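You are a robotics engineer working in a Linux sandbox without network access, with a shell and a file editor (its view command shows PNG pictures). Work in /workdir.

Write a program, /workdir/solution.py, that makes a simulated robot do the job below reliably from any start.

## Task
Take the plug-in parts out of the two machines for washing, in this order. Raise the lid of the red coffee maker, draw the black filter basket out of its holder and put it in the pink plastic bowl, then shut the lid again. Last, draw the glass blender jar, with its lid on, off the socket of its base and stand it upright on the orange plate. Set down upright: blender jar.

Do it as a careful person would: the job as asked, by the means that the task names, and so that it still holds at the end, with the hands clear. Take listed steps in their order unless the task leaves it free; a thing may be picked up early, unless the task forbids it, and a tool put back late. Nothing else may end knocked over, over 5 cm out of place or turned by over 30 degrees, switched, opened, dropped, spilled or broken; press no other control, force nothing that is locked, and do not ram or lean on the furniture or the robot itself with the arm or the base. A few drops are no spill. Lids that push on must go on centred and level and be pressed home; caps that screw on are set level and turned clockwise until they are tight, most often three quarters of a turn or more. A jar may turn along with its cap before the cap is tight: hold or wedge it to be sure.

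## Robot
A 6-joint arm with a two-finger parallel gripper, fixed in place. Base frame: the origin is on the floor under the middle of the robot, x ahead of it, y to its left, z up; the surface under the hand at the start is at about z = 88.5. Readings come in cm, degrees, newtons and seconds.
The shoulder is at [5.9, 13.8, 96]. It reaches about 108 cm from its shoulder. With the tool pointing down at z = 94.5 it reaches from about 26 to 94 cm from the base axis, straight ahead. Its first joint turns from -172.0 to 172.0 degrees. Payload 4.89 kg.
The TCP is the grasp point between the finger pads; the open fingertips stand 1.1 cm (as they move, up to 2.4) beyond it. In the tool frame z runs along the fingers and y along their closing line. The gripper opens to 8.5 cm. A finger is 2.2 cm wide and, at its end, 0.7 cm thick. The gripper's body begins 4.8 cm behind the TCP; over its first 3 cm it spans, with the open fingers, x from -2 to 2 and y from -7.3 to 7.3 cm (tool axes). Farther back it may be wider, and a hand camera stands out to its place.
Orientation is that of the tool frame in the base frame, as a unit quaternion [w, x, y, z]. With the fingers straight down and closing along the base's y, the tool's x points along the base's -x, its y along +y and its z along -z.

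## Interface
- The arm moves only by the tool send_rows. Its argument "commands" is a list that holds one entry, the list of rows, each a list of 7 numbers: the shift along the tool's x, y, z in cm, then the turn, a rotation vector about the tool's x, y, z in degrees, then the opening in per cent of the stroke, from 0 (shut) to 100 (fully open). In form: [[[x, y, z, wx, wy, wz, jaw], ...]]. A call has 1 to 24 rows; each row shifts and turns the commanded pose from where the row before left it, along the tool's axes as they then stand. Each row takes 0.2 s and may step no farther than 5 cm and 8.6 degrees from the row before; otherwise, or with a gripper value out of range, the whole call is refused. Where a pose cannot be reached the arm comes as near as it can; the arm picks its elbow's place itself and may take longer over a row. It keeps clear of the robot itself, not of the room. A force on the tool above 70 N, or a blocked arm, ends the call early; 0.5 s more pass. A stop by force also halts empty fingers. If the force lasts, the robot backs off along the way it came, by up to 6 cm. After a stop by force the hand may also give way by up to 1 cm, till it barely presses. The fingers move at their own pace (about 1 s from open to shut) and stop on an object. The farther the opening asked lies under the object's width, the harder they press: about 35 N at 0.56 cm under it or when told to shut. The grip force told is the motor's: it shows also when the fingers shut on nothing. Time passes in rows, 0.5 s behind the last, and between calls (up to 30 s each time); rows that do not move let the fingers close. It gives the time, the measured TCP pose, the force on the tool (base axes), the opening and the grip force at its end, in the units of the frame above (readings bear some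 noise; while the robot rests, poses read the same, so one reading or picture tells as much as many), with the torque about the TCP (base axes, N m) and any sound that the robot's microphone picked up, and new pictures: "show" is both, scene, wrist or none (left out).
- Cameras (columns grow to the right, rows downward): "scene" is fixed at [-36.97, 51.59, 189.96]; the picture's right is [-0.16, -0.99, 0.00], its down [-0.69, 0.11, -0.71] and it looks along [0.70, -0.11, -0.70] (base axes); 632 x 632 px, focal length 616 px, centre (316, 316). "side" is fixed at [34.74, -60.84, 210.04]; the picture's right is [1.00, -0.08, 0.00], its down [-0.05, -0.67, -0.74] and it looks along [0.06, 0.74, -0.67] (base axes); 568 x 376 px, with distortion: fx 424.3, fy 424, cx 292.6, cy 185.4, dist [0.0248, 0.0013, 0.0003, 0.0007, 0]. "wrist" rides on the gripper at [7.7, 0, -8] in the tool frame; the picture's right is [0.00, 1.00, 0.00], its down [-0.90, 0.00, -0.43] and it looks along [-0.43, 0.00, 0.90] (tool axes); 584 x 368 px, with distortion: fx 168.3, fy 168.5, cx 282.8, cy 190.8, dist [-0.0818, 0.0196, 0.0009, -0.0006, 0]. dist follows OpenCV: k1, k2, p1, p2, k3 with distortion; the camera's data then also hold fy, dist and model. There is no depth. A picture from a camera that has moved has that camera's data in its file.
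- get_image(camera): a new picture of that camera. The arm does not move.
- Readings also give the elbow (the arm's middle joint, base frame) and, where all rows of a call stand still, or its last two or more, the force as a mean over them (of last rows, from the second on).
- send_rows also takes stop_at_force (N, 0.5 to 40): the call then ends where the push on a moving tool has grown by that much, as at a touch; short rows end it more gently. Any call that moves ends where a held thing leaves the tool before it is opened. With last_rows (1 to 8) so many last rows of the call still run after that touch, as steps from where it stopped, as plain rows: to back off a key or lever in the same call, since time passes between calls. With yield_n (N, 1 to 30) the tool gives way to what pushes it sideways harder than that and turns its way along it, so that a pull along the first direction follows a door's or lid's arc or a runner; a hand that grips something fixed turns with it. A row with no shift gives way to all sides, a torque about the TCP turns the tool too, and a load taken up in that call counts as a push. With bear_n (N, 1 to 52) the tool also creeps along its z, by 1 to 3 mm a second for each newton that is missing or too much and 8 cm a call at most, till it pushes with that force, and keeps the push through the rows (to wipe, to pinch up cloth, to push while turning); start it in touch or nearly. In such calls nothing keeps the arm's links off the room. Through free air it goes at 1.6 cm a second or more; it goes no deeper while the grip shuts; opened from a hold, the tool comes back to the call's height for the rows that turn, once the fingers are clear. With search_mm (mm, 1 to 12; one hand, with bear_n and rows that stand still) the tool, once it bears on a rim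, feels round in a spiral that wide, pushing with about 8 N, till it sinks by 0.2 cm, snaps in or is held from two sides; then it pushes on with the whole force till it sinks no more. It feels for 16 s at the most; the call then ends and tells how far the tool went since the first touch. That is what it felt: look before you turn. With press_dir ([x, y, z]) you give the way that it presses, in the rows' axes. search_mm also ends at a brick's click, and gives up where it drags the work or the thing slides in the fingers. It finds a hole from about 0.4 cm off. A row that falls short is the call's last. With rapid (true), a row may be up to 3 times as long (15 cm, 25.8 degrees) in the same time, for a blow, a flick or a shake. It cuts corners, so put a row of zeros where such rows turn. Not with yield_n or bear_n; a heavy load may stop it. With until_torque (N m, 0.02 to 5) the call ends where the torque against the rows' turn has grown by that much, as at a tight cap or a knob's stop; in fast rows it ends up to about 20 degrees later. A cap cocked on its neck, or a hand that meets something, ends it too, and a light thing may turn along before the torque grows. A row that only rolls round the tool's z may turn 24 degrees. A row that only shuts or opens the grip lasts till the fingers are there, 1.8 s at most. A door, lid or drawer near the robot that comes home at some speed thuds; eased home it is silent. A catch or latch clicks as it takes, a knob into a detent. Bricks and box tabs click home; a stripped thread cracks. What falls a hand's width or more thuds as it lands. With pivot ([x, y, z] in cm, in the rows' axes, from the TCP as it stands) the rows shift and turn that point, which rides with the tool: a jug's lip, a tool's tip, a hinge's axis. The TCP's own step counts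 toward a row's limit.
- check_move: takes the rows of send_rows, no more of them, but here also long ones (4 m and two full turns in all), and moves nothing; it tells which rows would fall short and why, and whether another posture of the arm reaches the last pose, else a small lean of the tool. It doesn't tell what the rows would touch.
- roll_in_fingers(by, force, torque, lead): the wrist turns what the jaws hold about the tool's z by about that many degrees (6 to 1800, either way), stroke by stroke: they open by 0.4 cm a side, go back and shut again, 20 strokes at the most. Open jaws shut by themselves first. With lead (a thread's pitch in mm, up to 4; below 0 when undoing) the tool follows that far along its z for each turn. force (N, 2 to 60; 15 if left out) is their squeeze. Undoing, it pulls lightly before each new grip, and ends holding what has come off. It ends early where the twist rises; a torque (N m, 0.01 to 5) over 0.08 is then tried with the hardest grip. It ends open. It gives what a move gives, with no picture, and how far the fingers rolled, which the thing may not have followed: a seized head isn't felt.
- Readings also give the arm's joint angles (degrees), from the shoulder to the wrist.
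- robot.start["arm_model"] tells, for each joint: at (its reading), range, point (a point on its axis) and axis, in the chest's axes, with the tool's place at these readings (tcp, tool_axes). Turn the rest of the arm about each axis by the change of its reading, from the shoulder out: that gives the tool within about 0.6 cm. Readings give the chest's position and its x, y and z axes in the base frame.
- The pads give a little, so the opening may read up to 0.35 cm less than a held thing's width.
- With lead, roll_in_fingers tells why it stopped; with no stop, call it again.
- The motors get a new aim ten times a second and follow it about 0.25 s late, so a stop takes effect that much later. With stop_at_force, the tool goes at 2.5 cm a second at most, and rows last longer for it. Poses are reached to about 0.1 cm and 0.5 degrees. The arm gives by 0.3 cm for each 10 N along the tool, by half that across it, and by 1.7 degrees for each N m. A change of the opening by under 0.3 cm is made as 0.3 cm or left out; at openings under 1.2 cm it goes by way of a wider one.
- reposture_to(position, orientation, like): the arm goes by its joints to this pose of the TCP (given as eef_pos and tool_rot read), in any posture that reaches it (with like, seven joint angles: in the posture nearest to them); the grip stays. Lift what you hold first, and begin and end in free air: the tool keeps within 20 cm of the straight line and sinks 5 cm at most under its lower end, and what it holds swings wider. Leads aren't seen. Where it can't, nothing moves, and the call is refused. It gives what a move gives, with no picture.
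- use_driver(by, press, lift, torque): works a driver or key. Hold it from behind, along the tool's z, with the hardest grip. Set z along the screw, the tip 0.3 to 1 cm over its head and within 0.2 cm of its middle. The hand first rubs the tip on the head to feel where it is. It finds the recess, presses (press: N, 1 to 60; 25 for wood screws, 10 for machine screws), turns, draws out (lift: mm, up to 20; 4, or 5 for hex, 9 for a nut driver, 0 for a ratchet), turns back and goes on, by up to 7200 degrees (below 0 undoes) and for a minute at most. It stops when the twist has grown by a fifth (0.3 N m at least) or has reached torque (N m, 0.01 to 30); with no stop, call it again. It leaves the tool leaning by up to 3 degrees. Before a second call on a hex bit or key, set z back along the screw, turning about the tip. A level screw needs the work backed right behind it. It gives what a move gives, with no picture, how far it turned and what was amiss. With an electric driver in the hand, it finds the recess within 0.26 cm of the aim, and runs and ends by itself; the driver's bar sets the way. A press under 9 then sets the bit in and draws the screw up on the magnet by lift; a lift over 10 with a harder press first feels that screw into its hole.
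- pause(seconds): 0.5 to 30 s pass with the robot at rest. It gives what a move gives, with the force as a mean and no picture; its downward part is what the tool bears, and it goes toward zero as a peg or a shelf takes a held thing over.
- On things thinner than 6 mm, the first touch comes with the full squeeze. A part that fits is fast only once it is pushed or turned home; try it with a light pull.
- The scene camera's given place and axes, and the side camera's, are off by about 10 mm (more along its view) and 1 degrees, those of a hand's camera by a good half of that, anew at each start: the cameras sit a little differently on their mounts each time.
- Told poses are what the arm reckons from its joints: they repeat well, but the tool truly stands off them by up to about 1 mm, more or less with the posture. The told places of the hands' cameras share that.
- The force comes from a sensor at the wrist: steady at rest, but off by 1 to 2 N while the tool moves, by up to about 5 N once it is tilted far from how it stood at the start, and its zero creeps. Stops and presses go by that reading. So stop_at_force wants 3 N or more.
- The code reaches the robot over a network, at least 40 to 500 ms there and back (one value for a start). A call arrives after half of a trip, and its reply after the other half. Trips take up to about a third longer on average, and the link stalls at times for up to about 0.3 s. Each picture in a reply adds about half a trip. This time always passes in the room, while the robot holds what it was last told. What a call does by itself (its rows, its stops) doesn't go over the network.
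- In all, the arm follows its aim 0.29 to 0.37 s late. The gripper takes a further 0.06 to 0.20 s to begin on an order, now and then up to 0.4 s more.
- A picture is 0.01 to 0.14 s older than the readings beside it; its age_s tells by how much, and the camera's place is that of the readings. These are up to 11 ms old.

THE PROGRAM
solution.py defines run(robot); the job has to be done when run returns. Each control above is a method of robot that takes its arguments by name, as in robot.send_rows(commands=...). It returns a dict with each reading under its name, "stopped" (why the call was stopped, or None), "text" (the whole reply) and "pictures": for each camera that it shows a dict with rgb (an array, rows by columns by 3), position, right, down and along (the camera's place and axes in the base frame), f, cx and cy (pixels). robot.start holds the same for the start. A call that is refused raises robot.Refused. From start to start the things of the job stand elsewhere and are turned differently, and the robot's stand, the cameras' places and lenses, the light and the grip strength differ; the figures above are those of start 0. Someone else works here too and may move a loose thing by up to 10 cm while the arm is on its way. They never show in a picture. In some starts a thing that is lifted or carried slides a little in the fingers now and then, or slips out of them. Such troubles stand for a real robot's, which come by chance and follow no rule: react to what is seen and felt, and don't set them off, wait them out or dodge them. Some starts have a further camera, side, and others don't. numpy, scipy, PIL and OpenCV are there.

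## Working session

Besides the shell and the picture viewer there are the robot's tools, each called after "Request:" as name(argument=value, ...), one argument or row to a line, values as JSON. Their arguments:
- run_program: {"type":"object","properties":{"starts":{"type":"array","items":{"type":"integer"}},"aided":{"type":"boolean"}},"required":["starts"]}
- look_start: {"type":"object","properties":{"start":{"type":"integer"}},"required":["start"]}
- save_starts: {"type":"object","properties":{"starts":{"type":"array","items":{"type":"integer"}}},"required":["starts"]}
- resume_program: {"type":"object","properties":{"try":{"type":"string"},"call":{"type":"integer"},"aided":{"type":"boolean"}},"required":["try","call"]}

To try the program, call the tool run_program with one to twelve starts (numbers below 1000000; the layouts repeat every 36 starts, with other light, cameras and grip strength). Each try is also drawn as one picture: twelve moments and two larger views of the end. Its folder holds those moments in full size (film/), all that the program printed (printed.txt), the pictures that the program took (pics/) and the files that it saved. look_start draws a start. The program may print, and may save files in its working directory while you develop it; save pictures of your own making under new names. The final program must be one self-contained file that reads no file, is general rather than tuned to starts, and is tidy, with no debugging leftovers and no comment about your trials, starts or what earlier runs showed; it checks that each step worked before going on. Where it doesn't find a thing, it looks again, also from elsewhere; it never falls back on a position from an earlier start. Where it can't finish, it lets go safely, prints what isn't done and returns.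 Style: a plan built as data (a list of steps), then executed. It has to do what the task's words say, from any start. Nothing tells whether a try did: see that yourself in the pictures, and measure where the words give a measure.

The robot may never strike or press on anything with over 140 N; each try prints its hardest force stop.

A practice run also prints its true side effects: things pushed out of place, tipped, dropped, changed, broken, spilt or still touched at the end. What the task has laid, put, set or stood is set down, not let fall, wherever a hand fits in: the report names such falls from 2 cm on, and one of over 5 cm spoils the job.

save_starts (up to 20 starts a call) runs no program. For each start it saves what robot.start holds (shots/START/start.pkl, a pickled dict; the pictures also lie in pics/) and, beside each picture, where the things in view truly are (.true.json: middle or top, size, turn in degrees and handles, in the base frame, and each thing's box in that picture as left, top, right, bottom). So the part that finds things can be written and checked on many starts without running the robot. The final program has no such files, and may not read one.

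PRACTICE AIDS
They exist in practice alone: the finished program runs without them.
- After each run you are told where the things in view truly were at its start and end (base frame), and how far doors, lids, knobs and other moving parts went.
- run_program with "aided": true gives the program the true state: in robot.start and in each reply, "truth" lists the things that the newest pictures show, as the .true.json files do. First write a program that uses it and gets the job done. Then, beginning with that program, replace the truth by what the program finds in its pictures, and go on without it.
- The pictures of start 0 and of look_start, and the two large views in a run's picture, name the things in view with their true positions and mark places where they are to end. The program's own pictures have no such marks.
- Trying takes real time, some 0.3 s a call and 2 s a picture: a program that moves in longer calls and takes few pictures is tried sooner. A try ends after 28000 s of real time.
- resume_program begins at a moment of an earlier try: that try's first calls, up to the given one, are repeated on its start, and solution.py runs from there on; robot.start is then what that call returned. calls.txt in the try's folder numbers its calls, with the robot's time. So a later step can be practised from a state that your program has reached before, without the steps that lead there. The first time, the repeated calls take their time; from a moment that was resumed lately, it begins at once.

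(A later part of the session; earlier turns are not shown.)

Request:
resume_program(
  try="013_start3",
  call=74,
  aided=true,
)

```text
start 3: the program ran to its end; ended at 246 s after 23 calls; force stops 0; side effects: blender jar is still touched; picture: runs/017_start3/film.png
truly, at the start (base frame, cm): coffee maker lid middle [76.9, 44.1, 120.2], turned to 8.8 degrees (shut 0.0, open 82.0); filter basket middle [74.9, 41.7, 113.0], turned -39.0 degrees; plastic bowl middle [54.0, 11.0, 91.8], turned -103.0 degrees; blender jar middle [43.3, 81.8, 113.8], turned 153.0 degrees; plastic plate middle [21.6, 55.2, 89.5], turned -5.0 degrees
truly, at the end (base frame, cm): coffee maker lid middle [76.7, 44.0, 118.7], turned to -0.0 degrees (shut 0.0, open 82.0); filter basket middle [54.1, 11.0, 94.1], turned -38.0 degrees; plastic bowl middle [54.0, 11.0, 91.8], turned -103.0 degrees; blender jar middle [37.4, 71.3, 118.1], turned 147.0 degrees; plastic plate middle [21.6, 55.2, 89.5], turned -5.0 degrees; blender rotor middle [39.2, 70.2, 109.9], turned to -0.1 degrees (shut 0.0, open 360.0); blender lid middle [38.6, 70.3, 130.8], turned -33.0 degrees; microwave power dial middle [22.9, 79.7, 106.3], turned to 0.0 degrees (shut 0.0, open 140.0); microwave time dial middle [22.9, 79.6, 100.0], turned to -0.0 degrees (shut 0.0, open 240.0); blender dial middle [41.5, 74.2, 94.9], turned to 0.0 degrees (shut 0.0, open 120.0); microwave start button middle [25.1, 80.0, 93.7], slid to -0.0 (shut 0.0, open 0.3); blender base middle [44.9, 81.0, 95.8], turned -27.0 degrees; microwave stop button middle [20.9, 80.5, 93.7], slid to -0.0 (shut 0.0, open 0.3); strainer middle [61.8, 79.0, 119.1], turned -45.0 degrees; blender base plug middle [50.8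, 93.2, 94.5], turned -45.0 degrees; moka pot top middle [62.2, 62.5, 102.9], turned 15.0 degrees
truly, parts that move: coffee maker lid turns from 0 (shut) to 82 (open) degrees: 8.8 at the start, -0 to 8.8 on the way, -0 at the end; microwave power dial turns from 0 (shut) to 140 (open) degrees: 0 at the start, 0 to 0 on the way, 0 at the end; blender rotor turns from 0 (shut) to 360 (open) degrees: 0 at the start, -0.1 to 0 on the way, -0.1 at the end; microwave time dial turns from 0 (shut) to 240 (open) degrees: -0 at the start, -0 to -0 on the way, -0 at the end; blender dial turns from 0 (shut) to 120 (open) degrees: 0 at the start, 0 to 0 on the way, 0 at the end; microwave start button slides from 0 (shut) to 3 (open) mm: -0 at the start, -0 to -0 on the way, -0 at the end; microwave stop button slides from 0 (shut) to 3 (open) mm: -0 at the start, -0 to -0 on the way, -0 at the end; microwave door turns from 0 (shut) to 95 (open) degrees: 0 at the start, 0 to 0 on the way, 0 at the end
before [ 25.   2. 130. 223.  40.  90.]
[ 25. -11. 110.   8. -40. -90.]
98, 0.097, 0.7, 0.701]
wrist_force: [-2.6, 1.5, 0.7]
moment: [-0.12, 0.02, -0.54]
width: 8.47
finger_force: 0.0
joint angles: [24.7, -11.5, 0.0, 109.8, 8.5, -40.4, -90.0]
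elbow: [-2.0, -2.9, 137.61]
chest position: [-0.02, -0.01, 95.98]
chest axes: [[1.0, 0.0, 0.0], [0.0, 1.0, 0.0], [0.0, 0.0, 1.0]] None [ 25. -12. 110.   8. -40. -90.]
[ 55.  13.  88.  10. -78. -90.]
False
before z112.1 w5.08 g0 F[-0.2  3.3  0.3] M[-0.03  0.06 -0.61] foot [  5.5  -7.1 -10.1] fwd 0.0 left 0.0 spin -4
True
in z111.9 w5.08 g0 F[0.4 3.  0.3] M[-0.03  0.07 -0.57] foot [-0.5 -7.  -9.9] fwd 0.0 left 0.0 spin -4
True
open z112.0 w8.47 g0 F[0.1 2.8 0.5] M[-0.03  0.08 -0.57] foot [ -0.6  -6.9 -10. ] fwd 0.0 left 0.0 spin -4
0.5 z113.8 w8.51 g0 F[-7.5 -3.1 -5.4] M[-0.06 -0.28  0.57] foot [ -1.3  -6.5 -11.8] fwd -0.1 left 0.3 spin -8
1 z114.0 w8.60 g1 F[-10.4 -11.  -17.1] M[-0.06 -0.48  1.38] foot [ -1.4  -6.6 -12. ] fwd -0.1 left 0.3 spin -7
1.5 z114.2 w8.45 g0 F[0.1 1.9 1.8] M[ 0.38 -0.   -0.41] foot [ -1.5  -6.5 -12.2] fwd 0.0 left 0.0 spin -10
2.5 z115.6 w8.65 g2 F[-4.4 -3.2 -6.7] M[ 0.3  -0.35  0.45] foot [ -1.5  -6.8 -12.6] fwd -1.3 left 1.0 spin -11
5 z119.0 w8.65 g2 F[ 0.2  3.2 -9. ] M[ 0.53 -0.09 -0.6 ] foot [ -1.6  -7.  -12.6] fwd -0.8 left 1.7 spin -10
back z119.0 w8.65 g2 F[ 0.5  3.1 -8.8] M[ 0.54 -0.07 -0.56] foot [ -1.6  -6.9 -12.7] fwd -0.7 left 1.5 spin -10
shake z119.0 w8.65 g2 F[ 0.   2.9 -8.9] M[ 0.54 -0.09 -0.55] foot [ -1.5  -7.  -12.6] fwd -0.4 left 1.6 spin -8
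[ 58.  21.  79.   9. -83. -99.]
```

```bash
cd /workdir; ls; ls dev; wc -l src/*; cat dev/build.sh; cat src/a_geometry.py src/b_camera.py
```

```text
dev
pics
runs
shots
solution.py
src
start0
base.py
build.sh
cal0.py
cal1.py
cam.py
col.py
crops.py
ed.py
g1.py
geo.py
geo2.py
geo3.py
geo4.py
geo5.py
geo6.py
harness.py
lib.py
m1.png
m2.png
m_scene0.png
m_wrist0.png
meas.py
mock.py
mock2.py
mont.py
mover.py
sh.py
show.py
t1.py
t2.py
t3.py
t4.py
t5.py
t6.py
t7.py
tab.py
tab2.py
x1.py
x2.py
x3.py
x4.py
x5.py
x6.py
x7.py
x8.py
x9.py
   68 src/a_geometry.py
  118 src/b_camera.py
  189 src/c_shapes.py
  164 src/d_arm.py
  404 src/e_steps.py
   49 src/f_plan.py
  992 total
#!/bin/bash
cd /workdir
if [ "$1" = final ]; then cat src/[a-z]_*.py > solution.py; else cat src/[a-z]_*.py dev/harness.py > solution.py; fi
python -c "import ast;ast.parse(open('solution.py').read())" && wc -l solution.py
"""Take the filter basket and the blender jar out of their machines for washing.

Lengths are in cm, angles in degrees and forces in N, all in the robot's base frame.
The things are found with the wrist camera, by fitting their shapes to the pictures.
"""
from collections import namedtuple
from contextlib import suppress

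import cv2
import numpy as np
from scipy.ndimage import map_coordinates
from scipy.optimize import least_squares
from scipy.spatial.transform import Rotation

UP = np.array([0.0, 0.0, 1.0])


class Trouble(Exception):
    """A step did not work."""


# ---------------------------------------------------------------- geometry

def unit(v):
    return v / np.linalg.norm(v, axis=-1, keepdims=True)


def heading(angle):
    """Level unit vectors at these angles from the base's x."""
    a = np.radians(angle)
    return np.stack([np.cos(a), np.sin(a), np.zeros_like(a)], axis=-1)


def bearing(v):
    return np.degrees(np.arctan2(v[..., 1], v[..., 0]))


def level(v):
    return v * [1.0, 1.0, 0.0]


def wrap(angle):
    return (angle + 180) % 360 - 180


def turn(axis, angle):
    return Rotation.from_rotvec(np.radians(angle) * np.asarray(axis, float)).as_matrix()


def tool_axes(yaw, pitch, roll=0.0):
    """Tool frame with the fingers down (pitch 0) or raised towards yaw (level at 90)."""
    return turn(UP, yaw) @ turn([0, 1, 0], -pitch) @ np.diag([-1.0, 1.0, -1.0]) @ turn(UP, roll)


def steps(reach, step):
    return np.arange(-reach, reach + step / 2, step)


def grid(middle, reach, step):
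    """Level square grid of points round a middle."""
    x, y = np.meshgrid(steps(reach, step), steps(reach, step))
    return middle + np.stack([x.ravel(), y.ravel(), np.zeros(x.size)], axis=-1)


def ramp(x, zero, one):
    return np.clip((x - zero) / (one - zero), 0, 1)


# ---------------------------------------------------------------- pictures

class View:
    """One picture with its camera, split into the colour layers that tell the things apart."""

    def __init__(self, picture, on_wrist=True):
        self.told_place = np.array(picture["position"], float)
        told = np.column_stack([picture["right"], picture["down"], picture["along"]])
        self.told_axes = Rotation.from_matrix(told).as_matrix()
        self.focal = np.array([picture["f"], picture.get("fy", picture["f"])], float)
        self.centre = np.array([picture["cx"], picture["cy"]], float) - 0.5
        self.dist = np.array(picture.get("dist", np.zeros(5)), float)
        self.shift(np.zeros(6))
        self.rgb = np.asarray(picture["rgb"], np.uint8)
        self.clear = self.beside_gripper() if on_wrist else np.ones(self.rgb.shape[:2], bool)
        self.layers = self.split()
        self.marks = None

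    def shift(self, offset):
        """Put the camera off its told place by [x, y, z, turns about x, y, z] in its own axes."""
        self.place = self.told_place + self.told_axes @ offset[:3]
        self.axes = self.told_axes @ Rotation.from_rotvec(np.radians(offset[3:])).as_matrix()

    def beside_gripper(self):
        rows, columns = np.indices(self.rgb.shape[:2])
        x = (columns - self.centre[0]) / self.focal[0]
        y = (rows - self.centre[1]) / self.focal[1]
        return (y < 0.11) | (np.abs(x) > 0.5 + 1.15 * y)

    def split(self):
        r, g, b = cv2.split(cv2.GaussianBlur(self.rgb.astype(np.float32), (0, 0), 0.7))
        excess = np.maximum(r - np.minimum(g, b), 0)
        purity, hue = excess / (r + 6), (b - g) / (excess + 3)
        layers = {
            "red": ramp(purity, 0.42, 0.62) * ramp(hue, -0.22, -0.12) * ramp(hue, 0.24, 0.14),
            "pink": ramp(purity, 0.25, 0.42) * ramp(hue, 0.07, 0.15) * ramp(hue, 1.1, 0.9),
            "orange": ramp(purity, 0.55, 0.72) * ramp(hue, -0.72, -0.6) * ramp(hue, -0.14, -0.24),
            "gold": ramp(purity, 0.3, 0.6) * ramp(hue, -0.15, -0.3),
            "dark": -np.log((r + g + b) / 3 + 10),
            "cool": np.minimum(np.log((g + 10) / (r + 10)), 0.2) / 0.06,
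        }
        return {name: np.where(self.clear, layer, np.nan).astype(np.float32)
                for name, layer in layers.items()}

    def project(self, points):
        local = (points - self.place) @ self.axes
        depth = np.maximum(local[..., 2], 1e-3)
        x, y = local[..., 0] / depth, local[..., 1] / depth
        r2 = np.minimum(x * x + y * y, 9)
        k1, k2, p1, p2, k3 = self.dist
        gain = 1 + r2 * (k1 + r2 * (k2 + r2 * k3))
        bent = np.stack([x * gain + 2 * p1 * x * y + p2 * (r2 + 2 * x * x),
                         y * gain + 2 * p2 * x * y + p1 * (r2 + 2 * y * y)], axis=-1)
        return bent * self.focal + self.centre

    def rays(self, pixels):
        """Directions of these pixels in the camera's own axes."""
        matrix = np.diag([*self.focal, 1.0])
        matrix[:2, 2] = self.centre
        flat = cv2.undistortPointsIter(np.reshape(pixels, (-1, 1, 2)), matrix, self.dist, None, None,
                                       (cv2.TERM_CRITERIA_COUNT, 30, 0)).reshape(-1, 2)
        return unit(np.column_stack([flat, np.ones(len(flat))]))

    def sample(self, layer, points):
        """The layer's values at points in the room; NaN where the picture doesn't show them."""
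        pixels = np.clip(self.project(points), -9, 9999)
        return map_coordinates(self.layers[layer], [pixels[..., 1], pixels[..., 0]],
                               order=1, cval=np.nan, prefilter=False)

    def contrast(self, layer, inside, outside, full=1.0):
        """By how much the layer is stronger at the inside points than at their partners outside."""
        return np.clip((self.sample(layer, inside) - self.sample(layer, outside)) / full, -1, 1)

    def landmarks(self):
        """Pixel directions and descriptors of the picture's distinct spots."""
        if self.marks is None:
            grey = cv2.cvtColor(self.rgb, cv2.COLOR_RGB2GRAY)
            finder = cv2.SIFT_create(contrastThreshold=0.02, enable_precise_upscale=True)
            spots, descriptors = finder.detectAndCompute(grey, self.clear.astype(np.uint8))
            enough = len(spots) > 1
            self.marks = (self.rays([s.pt for s in spots]), descriptors) if enough else ()
        return self.marks


def ray_miss(first, second, rays_first, rays_second):
    """By how many pixels matched rays of two views miss each other."""
    a, b = rays_first @ first.axes.T, rays_second @ second.axes.T
    base = unit(second.place - first.place)
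    across_a, across_b = np.cross(base, a), np.cross(base, b)
    spread = np.sqrt(np.sum(across_a ** 2 + across_b ** 2, axis=1))
    return first.focal[0] * np.sum(across_a * b, axis=1) / spread


def mount_offset(views):
    """How the wrist camera sits off its told place: so that the rays of matched spots meet."""
    pairs = []
    for i, first in enumerate(views):
        for second in views[:i]:
            apart = np.linalg.norm(first.place - second.place)
            if not (2 < apart < 45 and first.landmarks() and second.landmarks()):
                continue
            (rays_a, marks_a), (rays_b, marks_b) = first.landmarks(), second.landmarks()
            found = [best for best, next_best in cv2.BFMatcher().knnMatch(marks_a, marks_b, k=2)
                     if best.distance < 0.75 * next_best.distance]
            a, b = rays_a[[m.queryIdx for m in found]], rays_b[[m.trainIdx for m in found]]
            near = np.abs(ray_miss(first, second, a, b)) < 5
            pairs.append((first, second, a[near], b[near]))

    def misses(offset):
        for view in views:
            view.shift(offset)
        return np.concatenate([ray_miss(*pair) / 0.4 for pair in pairs] + [offset / 0.5])

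    offset = least_squares(misses, np.zeros(6), loss="cauchy").x
    misses(offset)
    return offset
```

```bash
cd /workdir; cat src/c_shapes.py src/d_arm.py
```

```text
# ---------------------------------------------------------------- shapes of the things

COUNTER = 88.5
HOLDER_Z, HOLDER_RADIUS = (109.5, 118.0), (5.7, 7.25)
LOGO_Z = 114.8
HINGE_BACK, HINGE_Z = 12.46, 118.8
LID_RADIUS, TAB_END, TAB_WIDTH = 7.9, 21.7, 4.2
BAIL_Z, BAIL_HEIGHT = 117.4, 9.2
BASKET_RADIUS, BASKET_HEIGHT = 5.6, 8.1
BOWL_RADIUS, BOWL_Z, BOWL_FLOOR = 7.7, 94.8, 89.2
PLATE_RADIUS, PLATE_Z, PLATE_FLOOR = 11.6, 90.3, 89.1
JAR_FOOT_Z = 102.0
JAR_WALL_Z, JAR_WALL_RADIUS = (106.0, 124.0), (4.45, 5.85)
JAR_LID_Z, JAR_LID_RADIUS = 125.9, 6.5
COLLAR_Z, COLLAR_RADIUS = 102.4, 5.7
BAR_RADIUS = 9.4

# A cue pairs points just inside and just outside an edge of a round thing. Each point is
# (radius, angle from the side that faces the camera, height); 90 degrees is the silhouette.
Cue = namedtuple("Cue", "layer inside outside")
FLANKS = np.array([[-90.0], [90.0]])
ALL_ROUND = np.arange(0.0, 360.0, 10.0)
NEAR_SIDE = np.arange(-60.0, 61.0, 20.0)


def edge(layer, radius, angles, z, gap):
    return Cue(layer, (radius - gap, angles, z), (radius + gap, angles, z))


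def bowl_shape(gap):
    return [edge("pink", BOWL_RADIUS, ALL_ROUND, BOWL_Z, gap)]


def filled_bowl_shape(gap):
    return [Cue("pink", (BOWL_RADIUS - min(gap, 0.45), ALL_ROUND, BOWL_Z), (BOWL_RADIUS + gap, ALL_ROUND, BOWL_Z))]


def plate_shape(gap):
    return [edge("orange", PLATE_RADIUS, ALL_ROUND, PLATE_Z, gap)]


def basket_shape(gap):
    return [edge("gold", BASKET_RADIUS, ALL_ROUND, BOWL_FLOOR + BASKET_HEIGHT, gap)]


def holder_shape(gap):
    z = np.linspace(110.0, 117.0, 8)
    front = np.interp(116.5, HOLDER_Z, HOLDER_RADIUS)
    return [edge("red", np.interp(z, HOLDER_Z, HOLDER_RADIUS), FLANKS, z, gap),
            Cue("red", (front, NEAR_SIDE, 116.5), (0.0, NEAR_SIDE, 124.0))]


def jar_shape(gap, foot=JAR_FOOT_Z):
    drop = JAR_FOOT_Z - foot
    z, lid = np.linspace(113.0, 122.0, 7), JAR_LID_Z - drop
    return [edge("cool", np.interp(z, JAR_WALL_Z, JAR_WALL_RADIUS), FLANKS, z - drop, gap),
            edge("dark", JAR_LID_RADIUS, FLANKS, lid + np.array([-0.15, 0.15]), gap),
            Cue("dark", (JAR_LID_RADIUS - 0.5, NEAR_SIDE, lid), (JAR_LID_RADIUS, NEAR_SIDE, lid - 3)),
            Cue("dark", (JAR_LID_RADIUS - 0.5, NEAR_SIDE, lid), (JAR_LID_RADIUS, NEAR_SIDE + 180, lid + 1.5))]


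def blender_shape(gap):
    collar = (COLLAR_RADIUS, NEAR_SIDE, COLLAR_Z)
    return jar_shape(gap) + [Cue("dark", collar, (COLLAR_RADIUS - 1.5, NEAR_SIDE, COLLAR_Z + 3))]


def round_points(view, middles, spec):
    radius, angle, z = (a.ravel() for a in np.broadcast_arrays(*spec))
    away = level(view.place - middles)
    distance = np.linalg.norm(away, axis=1, keepdims=True) + 1e-6
    narrowing = np.degrees(np.arcsin(np.minimum(radius / distance, 0.5)))
    around = bearing(away)[:, None] + angle - np.sin(np.radians(angle)) * narrowing
    return middles[:, None] + radius[:, None] * heading(around) + z[:, None] * UP


def pooled(contrasts, views_needed):
    """Mean over views and points; what is seen in fewer views than needed counts for less."""
    stack = np.stack(contrasts)
    seen = np.sum(np.isfinite(stack), axis=(0, 2))
    return np.nansum(stack, axis=(0, 2)) / np.maximum(seen, views_needed * stack.shape[2])


def fit_of(shape, views, middles, gap, views_needed):
    return np.mean([pooled([view.contrast(cue.layer, round_points(view, middles, cue.inside),
                                          round_points(view, middles, cue.outside))
                            for view in views], views_needed) for cue in shape(gap)], axis=0)


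def peak(candidates, scores):
    """The middle of the best candidates, and the best score."""
    best = np.max(scores)
    weights = np.maximum(scores - (best - 0.03 * abs(best) - 1e-9), 0)
    return np.average(candidates, axis=0, weights=weights), best


def locate(shape, views, middle, reach, views_needed=1.0):
    """Where within reach of the middle the round shape fits the views best, and how well (0 to 1)."""
    middle = level(np.asarray(middle, float))
    for step, gap in ((2.0, 2.0), (0.5, 1.0)):
        middles = grid(middle, reach, step)
        middle, reach = middles[np.argmax(fit_of(shape, views, middles, gap, views_needed))], 3 * step
    middles = grid(middle, 1.0, 0.1)
    middle, _ = peak(middles, fit_of(shape, views, middles, 0.35, views_needed))
    return middle, fit_of(shape, views, middle[None], 1.0, views_needed)[0]


def logo_side(views, axis):
    """The bearing of the white logo on the holder's front, and how clearly it shows."""
    def on_holder(angles, z):
        return axis + np.interp(z, HOLDER_Z, HOLDER_RADIUS) * heading(angles) + z * UP

    def fit(view, sides):
        letters, ends = sides[:, None] + steps(16, 4), sides[:, None] + np.array([-23, 23])
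        band = np.minimum(*(view.contrast("red", on_holder(letters, LOGO_Z + rise), on_holder(letters, LOGO_Z))
                            for rise in (-1.4, 1.4)))
        band = np.hstack([band, view.contrast("red", on_holder(ends, LOGO_Z),
                                              on_holder(sides[:, None] + np.array([-15, 15]), LOGO_Z))])
        facing = np.abs(wrap(sides - bearing(view.place - axis))) < 45
        return np.where(facing[:, None], band, np.nan)

    sides = bearing(views[-1].place - axis) + steps(90, 0.5)
    return peak(sides, pooled([fit(view, sides) for view in views], 1.0))


def bar_fit(views, bars):
    """How well an upright glass bar at each of these places fits the views."""
    spine = bars[:, None] + np.linspace(113.0, 121.0, 17)[:, None] * UP
    fits = []
    for view in views:
        side = np.cross(UP, unit(level(bars - view.place)))[:, None]
        flanks = [pooled([view.contrast("cool", spine + way * 0.45 * side, spine + way * 1.2 * side)], 0.6)
                  for way in (-1, 1)]
        fits.append(np.minimum(*flanks) + 0.25 * (flanks[0] + flanks[1]))
    return np.mean(fits, axis=0) / 1.5


def handle_side(views, axis):
    """The bearing of the jar's handle from its axis, and how clearly it shows."""
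    sides = np.arange(0.0, 360.0, 2.0)
    rough = sides[np.argmax(bar_fit(views, axis + BAR_RADIUS * heading(sides)))]
    sides = rough + steps(8, 0.25)
    return peak(sides, bar_fit(views, axis + BAR_RADIUS * heading(sides)))


def bail_lie(views, axis):
    """The direction of the basket's bail across the holder (0 to 180), and how clearly it shows."""
    angles, offsets = (a.ravel() for a in np.meshgrid(np.arange(0.0, 180.0, 1.0), steps(0.6, 0.15)))
    along, across = heading(angles)[:, None], heading(angles + 90)[:, None]
    spine = axis + BAIL_Z * UP + offsets[:, None, None] * across + steps(3.5, 0.25)[:, None] * along
    flanks = [pooled([view.contrast("cool", spine, spine + way * 0.8 * across, 7) for view in views], 0.5)
              for way in (-1, 1)]
    doubled, fit = peak(heading(2 * angles), np.minimum(*flanks))
    return bearing(doubled) / 2 % 180, fit


class CoffeeMaker:
    """The machine's pose: the axis of its holder, and the heading from its front to its hinge."""

    def __init__(self, axis, yaw):
        self.axis, self.yaw = axis, yaw
        self.back, self.left = heading(yaw), heading(yaw + 90)

    def ahead(self, distance, z):
        return self.axis - distance * self.back + z * UP

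    def on_lid(self, angle, along, above=0.0, aside=0.0):
        """A point that rides with the lid when it is raised by this angle, measured from the hinge."""
        angle, along, above, aside = (np.asarray(a, float)[..., None] for a in (angle, along, above, aside))
        cos, sin = np.cos(np.radians(angle)), np.sin(np.radians(angle))
        return (self.ahead(-HINGE_BACK, HINGE_Z) + along * (sin * UP - cos * self.back)
                + above * (cos * UP + sin * self.back) + aside * self.left)

    def raised_lid(self, views):
        """The angle and sideways offset of the lid when it stands up, and how clearly it shows."""
        def outline(gap):
            rim = heading(np.concatenate([np.arange(25.0, 91.0, 5.0), -np.arange(25.0, 91.0, 5.0)]))
            disc = [HINGE_BACK, 0] + (LID_RADIUS + gap) * rim[:, :2]
            tab_end = [(TAB_END + gap, aside) for aside in steps(1.5, 0.5)]
            tab_sides = [(TAB_END - back, way * (TAB_WIDTH / 2 + gap)) for back in (0.4, 0.9) for way in (-1, 1)]
            return np.vstack([disc, tab_end, tab_sides]).T

        angles, offsets = (a.reshape(-1, 1) for a in np.meshgrid(np.arange(25.0, 90.0, 0.5), steps(1.5, 0.1)))
        inside, outside = (self.on_lid(angles, along, 0, aside + offsets)
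                           for along, aside in (outline(-0.3), outline(0.3)))
        fits = pooled([view.contrast("dark", inside, outside, 1.5) for view in views], 0.8)
        (angle, offset), fit = peak(np.hstack([angles, offsets]), fits)
        return angle, offset, fit


# ---------------------------------------------------------------- the arm

Pose = namedtuple("Pose", "place axes")
JOINTS = [0, 1, 3, 4, 5, 6]
FINGERTIP, FINGER_HALF_WIDTH = 2.4, 1.1


class Slipped(Trouble):
    """What was held has left the fingers."""


class FellShort(Trouble):
    """The arm does not reach where it was sent."""


def with_tip(point, axes, tip):
    """The pose that brings this point of the tool (tool axes) to a point of the room."""
    return Pose(point - axes @ np.asarray(tip, float), axes)


def between(start, end, share):
    swing = Rotation.from_matrix(start.axes.T @ end.axes).as_rotvec()
    return Pose(start.place + share * (end.place - start.place),
                start.axes @ Rotation.from_rotvec(share * swing).as_matrix())


def apart(start, end):
    return (np.linalg.norm(end.place - start.place),
            np.degrees(Rotation.from_matrix(start.axes.T @ end.axes).magnitude()))


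class Linkage:
    """The arm's geometry, to tell beforehand how comfortably it reaches a pose."""

    def __init__(self, start):
        model = start["arm_model"]
        chest, chest_axes = np.array(start["chest position"]), np.array(start["chest axes"]).T
        self.zero = np.array(model["at"])[JOINTS]
        self.low, self.high = np.array(model["range"])[JOINTS].T
        self.points = np.array(model["point"])[JOINTS] @ chest_axes.T + chest
        self.directions = unit(np.array(model["axis"])[JOINTS]) @ chest_axes.T
        tool = Rotation.from_matrix(chest_axes @ np.array(model["tool_axes"]).T).as_matrix()
        self.tool = Pose(chest_axes @ np.array(model["tcp"]) + chest, tool)
        self.foot = level(self.points[0])

    def forward(self, joints):
        """The tool's pose, and how it changes with each joint."""
        axes, shift, points, directions = np.eye(3), np.zeros(3), [], []
        for point, direction, angle in zip(self.points, self.directions, joints - self.zero):
            points.append(axes @ point + shift)
            directions.append(axes @ direction)
            swing = cv2.Rodrigues(direction * np.radians(angle))[0]
            axes, shift = axes @ swing, shift + axes @ (point - swing @ point)
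        pose = Pose(axes @ self.tool.place + shift, axes @ self.tool.axes)
        return pose, np.vstack([np.cross(directions, pose.place - points).T, 30 * np.array(directions).T])

    def solve(self, goal, joints):
        for _ in range(40):
            pose, slope = self.forward(joints)
            miss = np.concatenate([goal.place - pose.place, 30 * cv2.Rodrigues(goal.axes @ pose.axes.T)[0].ravel()])
            if np.linalg.norm(miss) < 0.05:
                return joints
            change = np.degrees(np.linalg.solve(slope.T @ slope + 0.5 * np.eye(6), slope.T @ miss))
            joints = np.clip(joints + change * min(1, 20 / np.abs(change).max()), self.low, self.high)
        return None

    def strain(self, joints, poses):
        """How far into the margins of its joints the arm gets on straight ways through the poses."""
        worst, start = 0.0, self.forward(joints)[0]
        for end in poses:
            for share in np.linspace(0.2, 1, 5):
                joints = self.solve(between(start, end, share), joints)
                if joints is None:
                    return np.inf
                waist, shoulder, elbow, _, wrist, roll = joints
                to_body = [-98 - waist, np.interp(waist, [20, 40, 75, 120], [-36, -15, -11, 5]) - shoulder]
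                over = [(-18 - shoulder) / 2, elbow - 138, 28 - elbow, abs(wrist - 90) - 50, abs(roll) - 150,
                        *np.multiply(to_body, 2)]
                worst = max(worst, np.sum(np.maximum(over, 0)))
            start = end
        return worst


class Arm:
    """Straight moves, the grip and the wrist camera."""

    def __init__(self, robot):
        self.robot, self.linkage = robot, Linkage(robot.start)
        self.jaw, self.mount, self.views = 100.0, np.zeros(6), []
        self.read(robot.start)

    def read(self, reply):
        w, x, y, z = reply["tool_rot"]
        self.pose = Pose(np.array(reply["eef_pos"], float), Rotation.from_quat([x, y, z, w]).as_matrix())
        self.joints = np.array(reply["joint angles"], float)[JOINTS]
        self.force = np.array(reply.get("mean force") or reply["wrist_force"], float)
        self.moment, self.width = np.array(reply["moment"], float), reply["width"]

    def shifted(self, shift):
        return Pose(self.pose.place + shift, self.pose.axes)

    def strain(self, *poses):
        return self.linkage.strain(self.joints, poses)

    def send(self, rows, **options):
        reply = self.robot.send_rows(commands=[[[*map(float, row), float(self.jaw)] for row in rows]], **options)
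        self.read(reply)
        if "left the tool" in (reply["stopped"] or ""):
            raise Slipped("what was held has left the fingers")
        return reply

    def move(self, *poses, step=4.0, feel=None, jaw=None):
        """Go straight through the poses, step cm a row. With feel, stop at a touch of that force and tell so."""
        if jaw is not None:
            self.jaw = jaw
        rows, here = [], self.pose
        for goal in poses:
            distance, angle = apart(here, goal)
            count = int(np.ceil(max(distance / step, angle / min(7.0, 2.5 * step), 1e-3)))
            way = [between(here, goal, i / count) for i in range(count + 1)]
            rows += [np.concatenate([a.axes.T @ (b.place - a.place),
                                     Rotation.from_matrix(a.axes.T @ b.axes).as_rotvec(degrees=True)])
                     for a, b in zip(way, way[1:])]
            here = goal
        for first in range(0, len(rows), 24):
            reply = self.send(rows[first:first + 24], **({"stop_at_force": feel} if feel else {}))
            if feel and "force" in (reply["stopped"] or ""):
                return True
            if reply["stopped"]:
                raise Trouble(f"the arm was {reply['stopped']}")
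            if "out of reach" in reply["text"]:
                break
        distance, angle = apart(self.pose, here)
        if distance > 2 or angle > 5:
            raise FellShort("the arm fell short of its goal")
        return False

    def grip(self, jaw):
        """Set the opening in per cent; gives the width at which the fingers came to rest."""
        self.jaw = jaw
        self.send([np.zeros(6)])
        return self.width

    def weigh(self):
        """Stand still for a steady reading; gives the upward force on the tool."""
        self.send([np.zeros(6)] * 3)
        return self.force[2]

    def look(self, *poses, jaw=None, step=4.0):
        """The wrist camera's view, after going through the poses as far as the arm gets."""
        with suppress(FellShort):
            self.move(*poses, jaw=jaw, step=step)
        view = View(self.send([np.zeros(6)], show="wrist")["pictures"]["wrist"])
        view.shift(self.mount)
        if self.jaw == 100:
            self.views.append(view)
        return view

    def calibrate(self):
        self.mount = mount_offset(self.views[-20:])
        for view in self.views:
            view.shift(self.mount)
```

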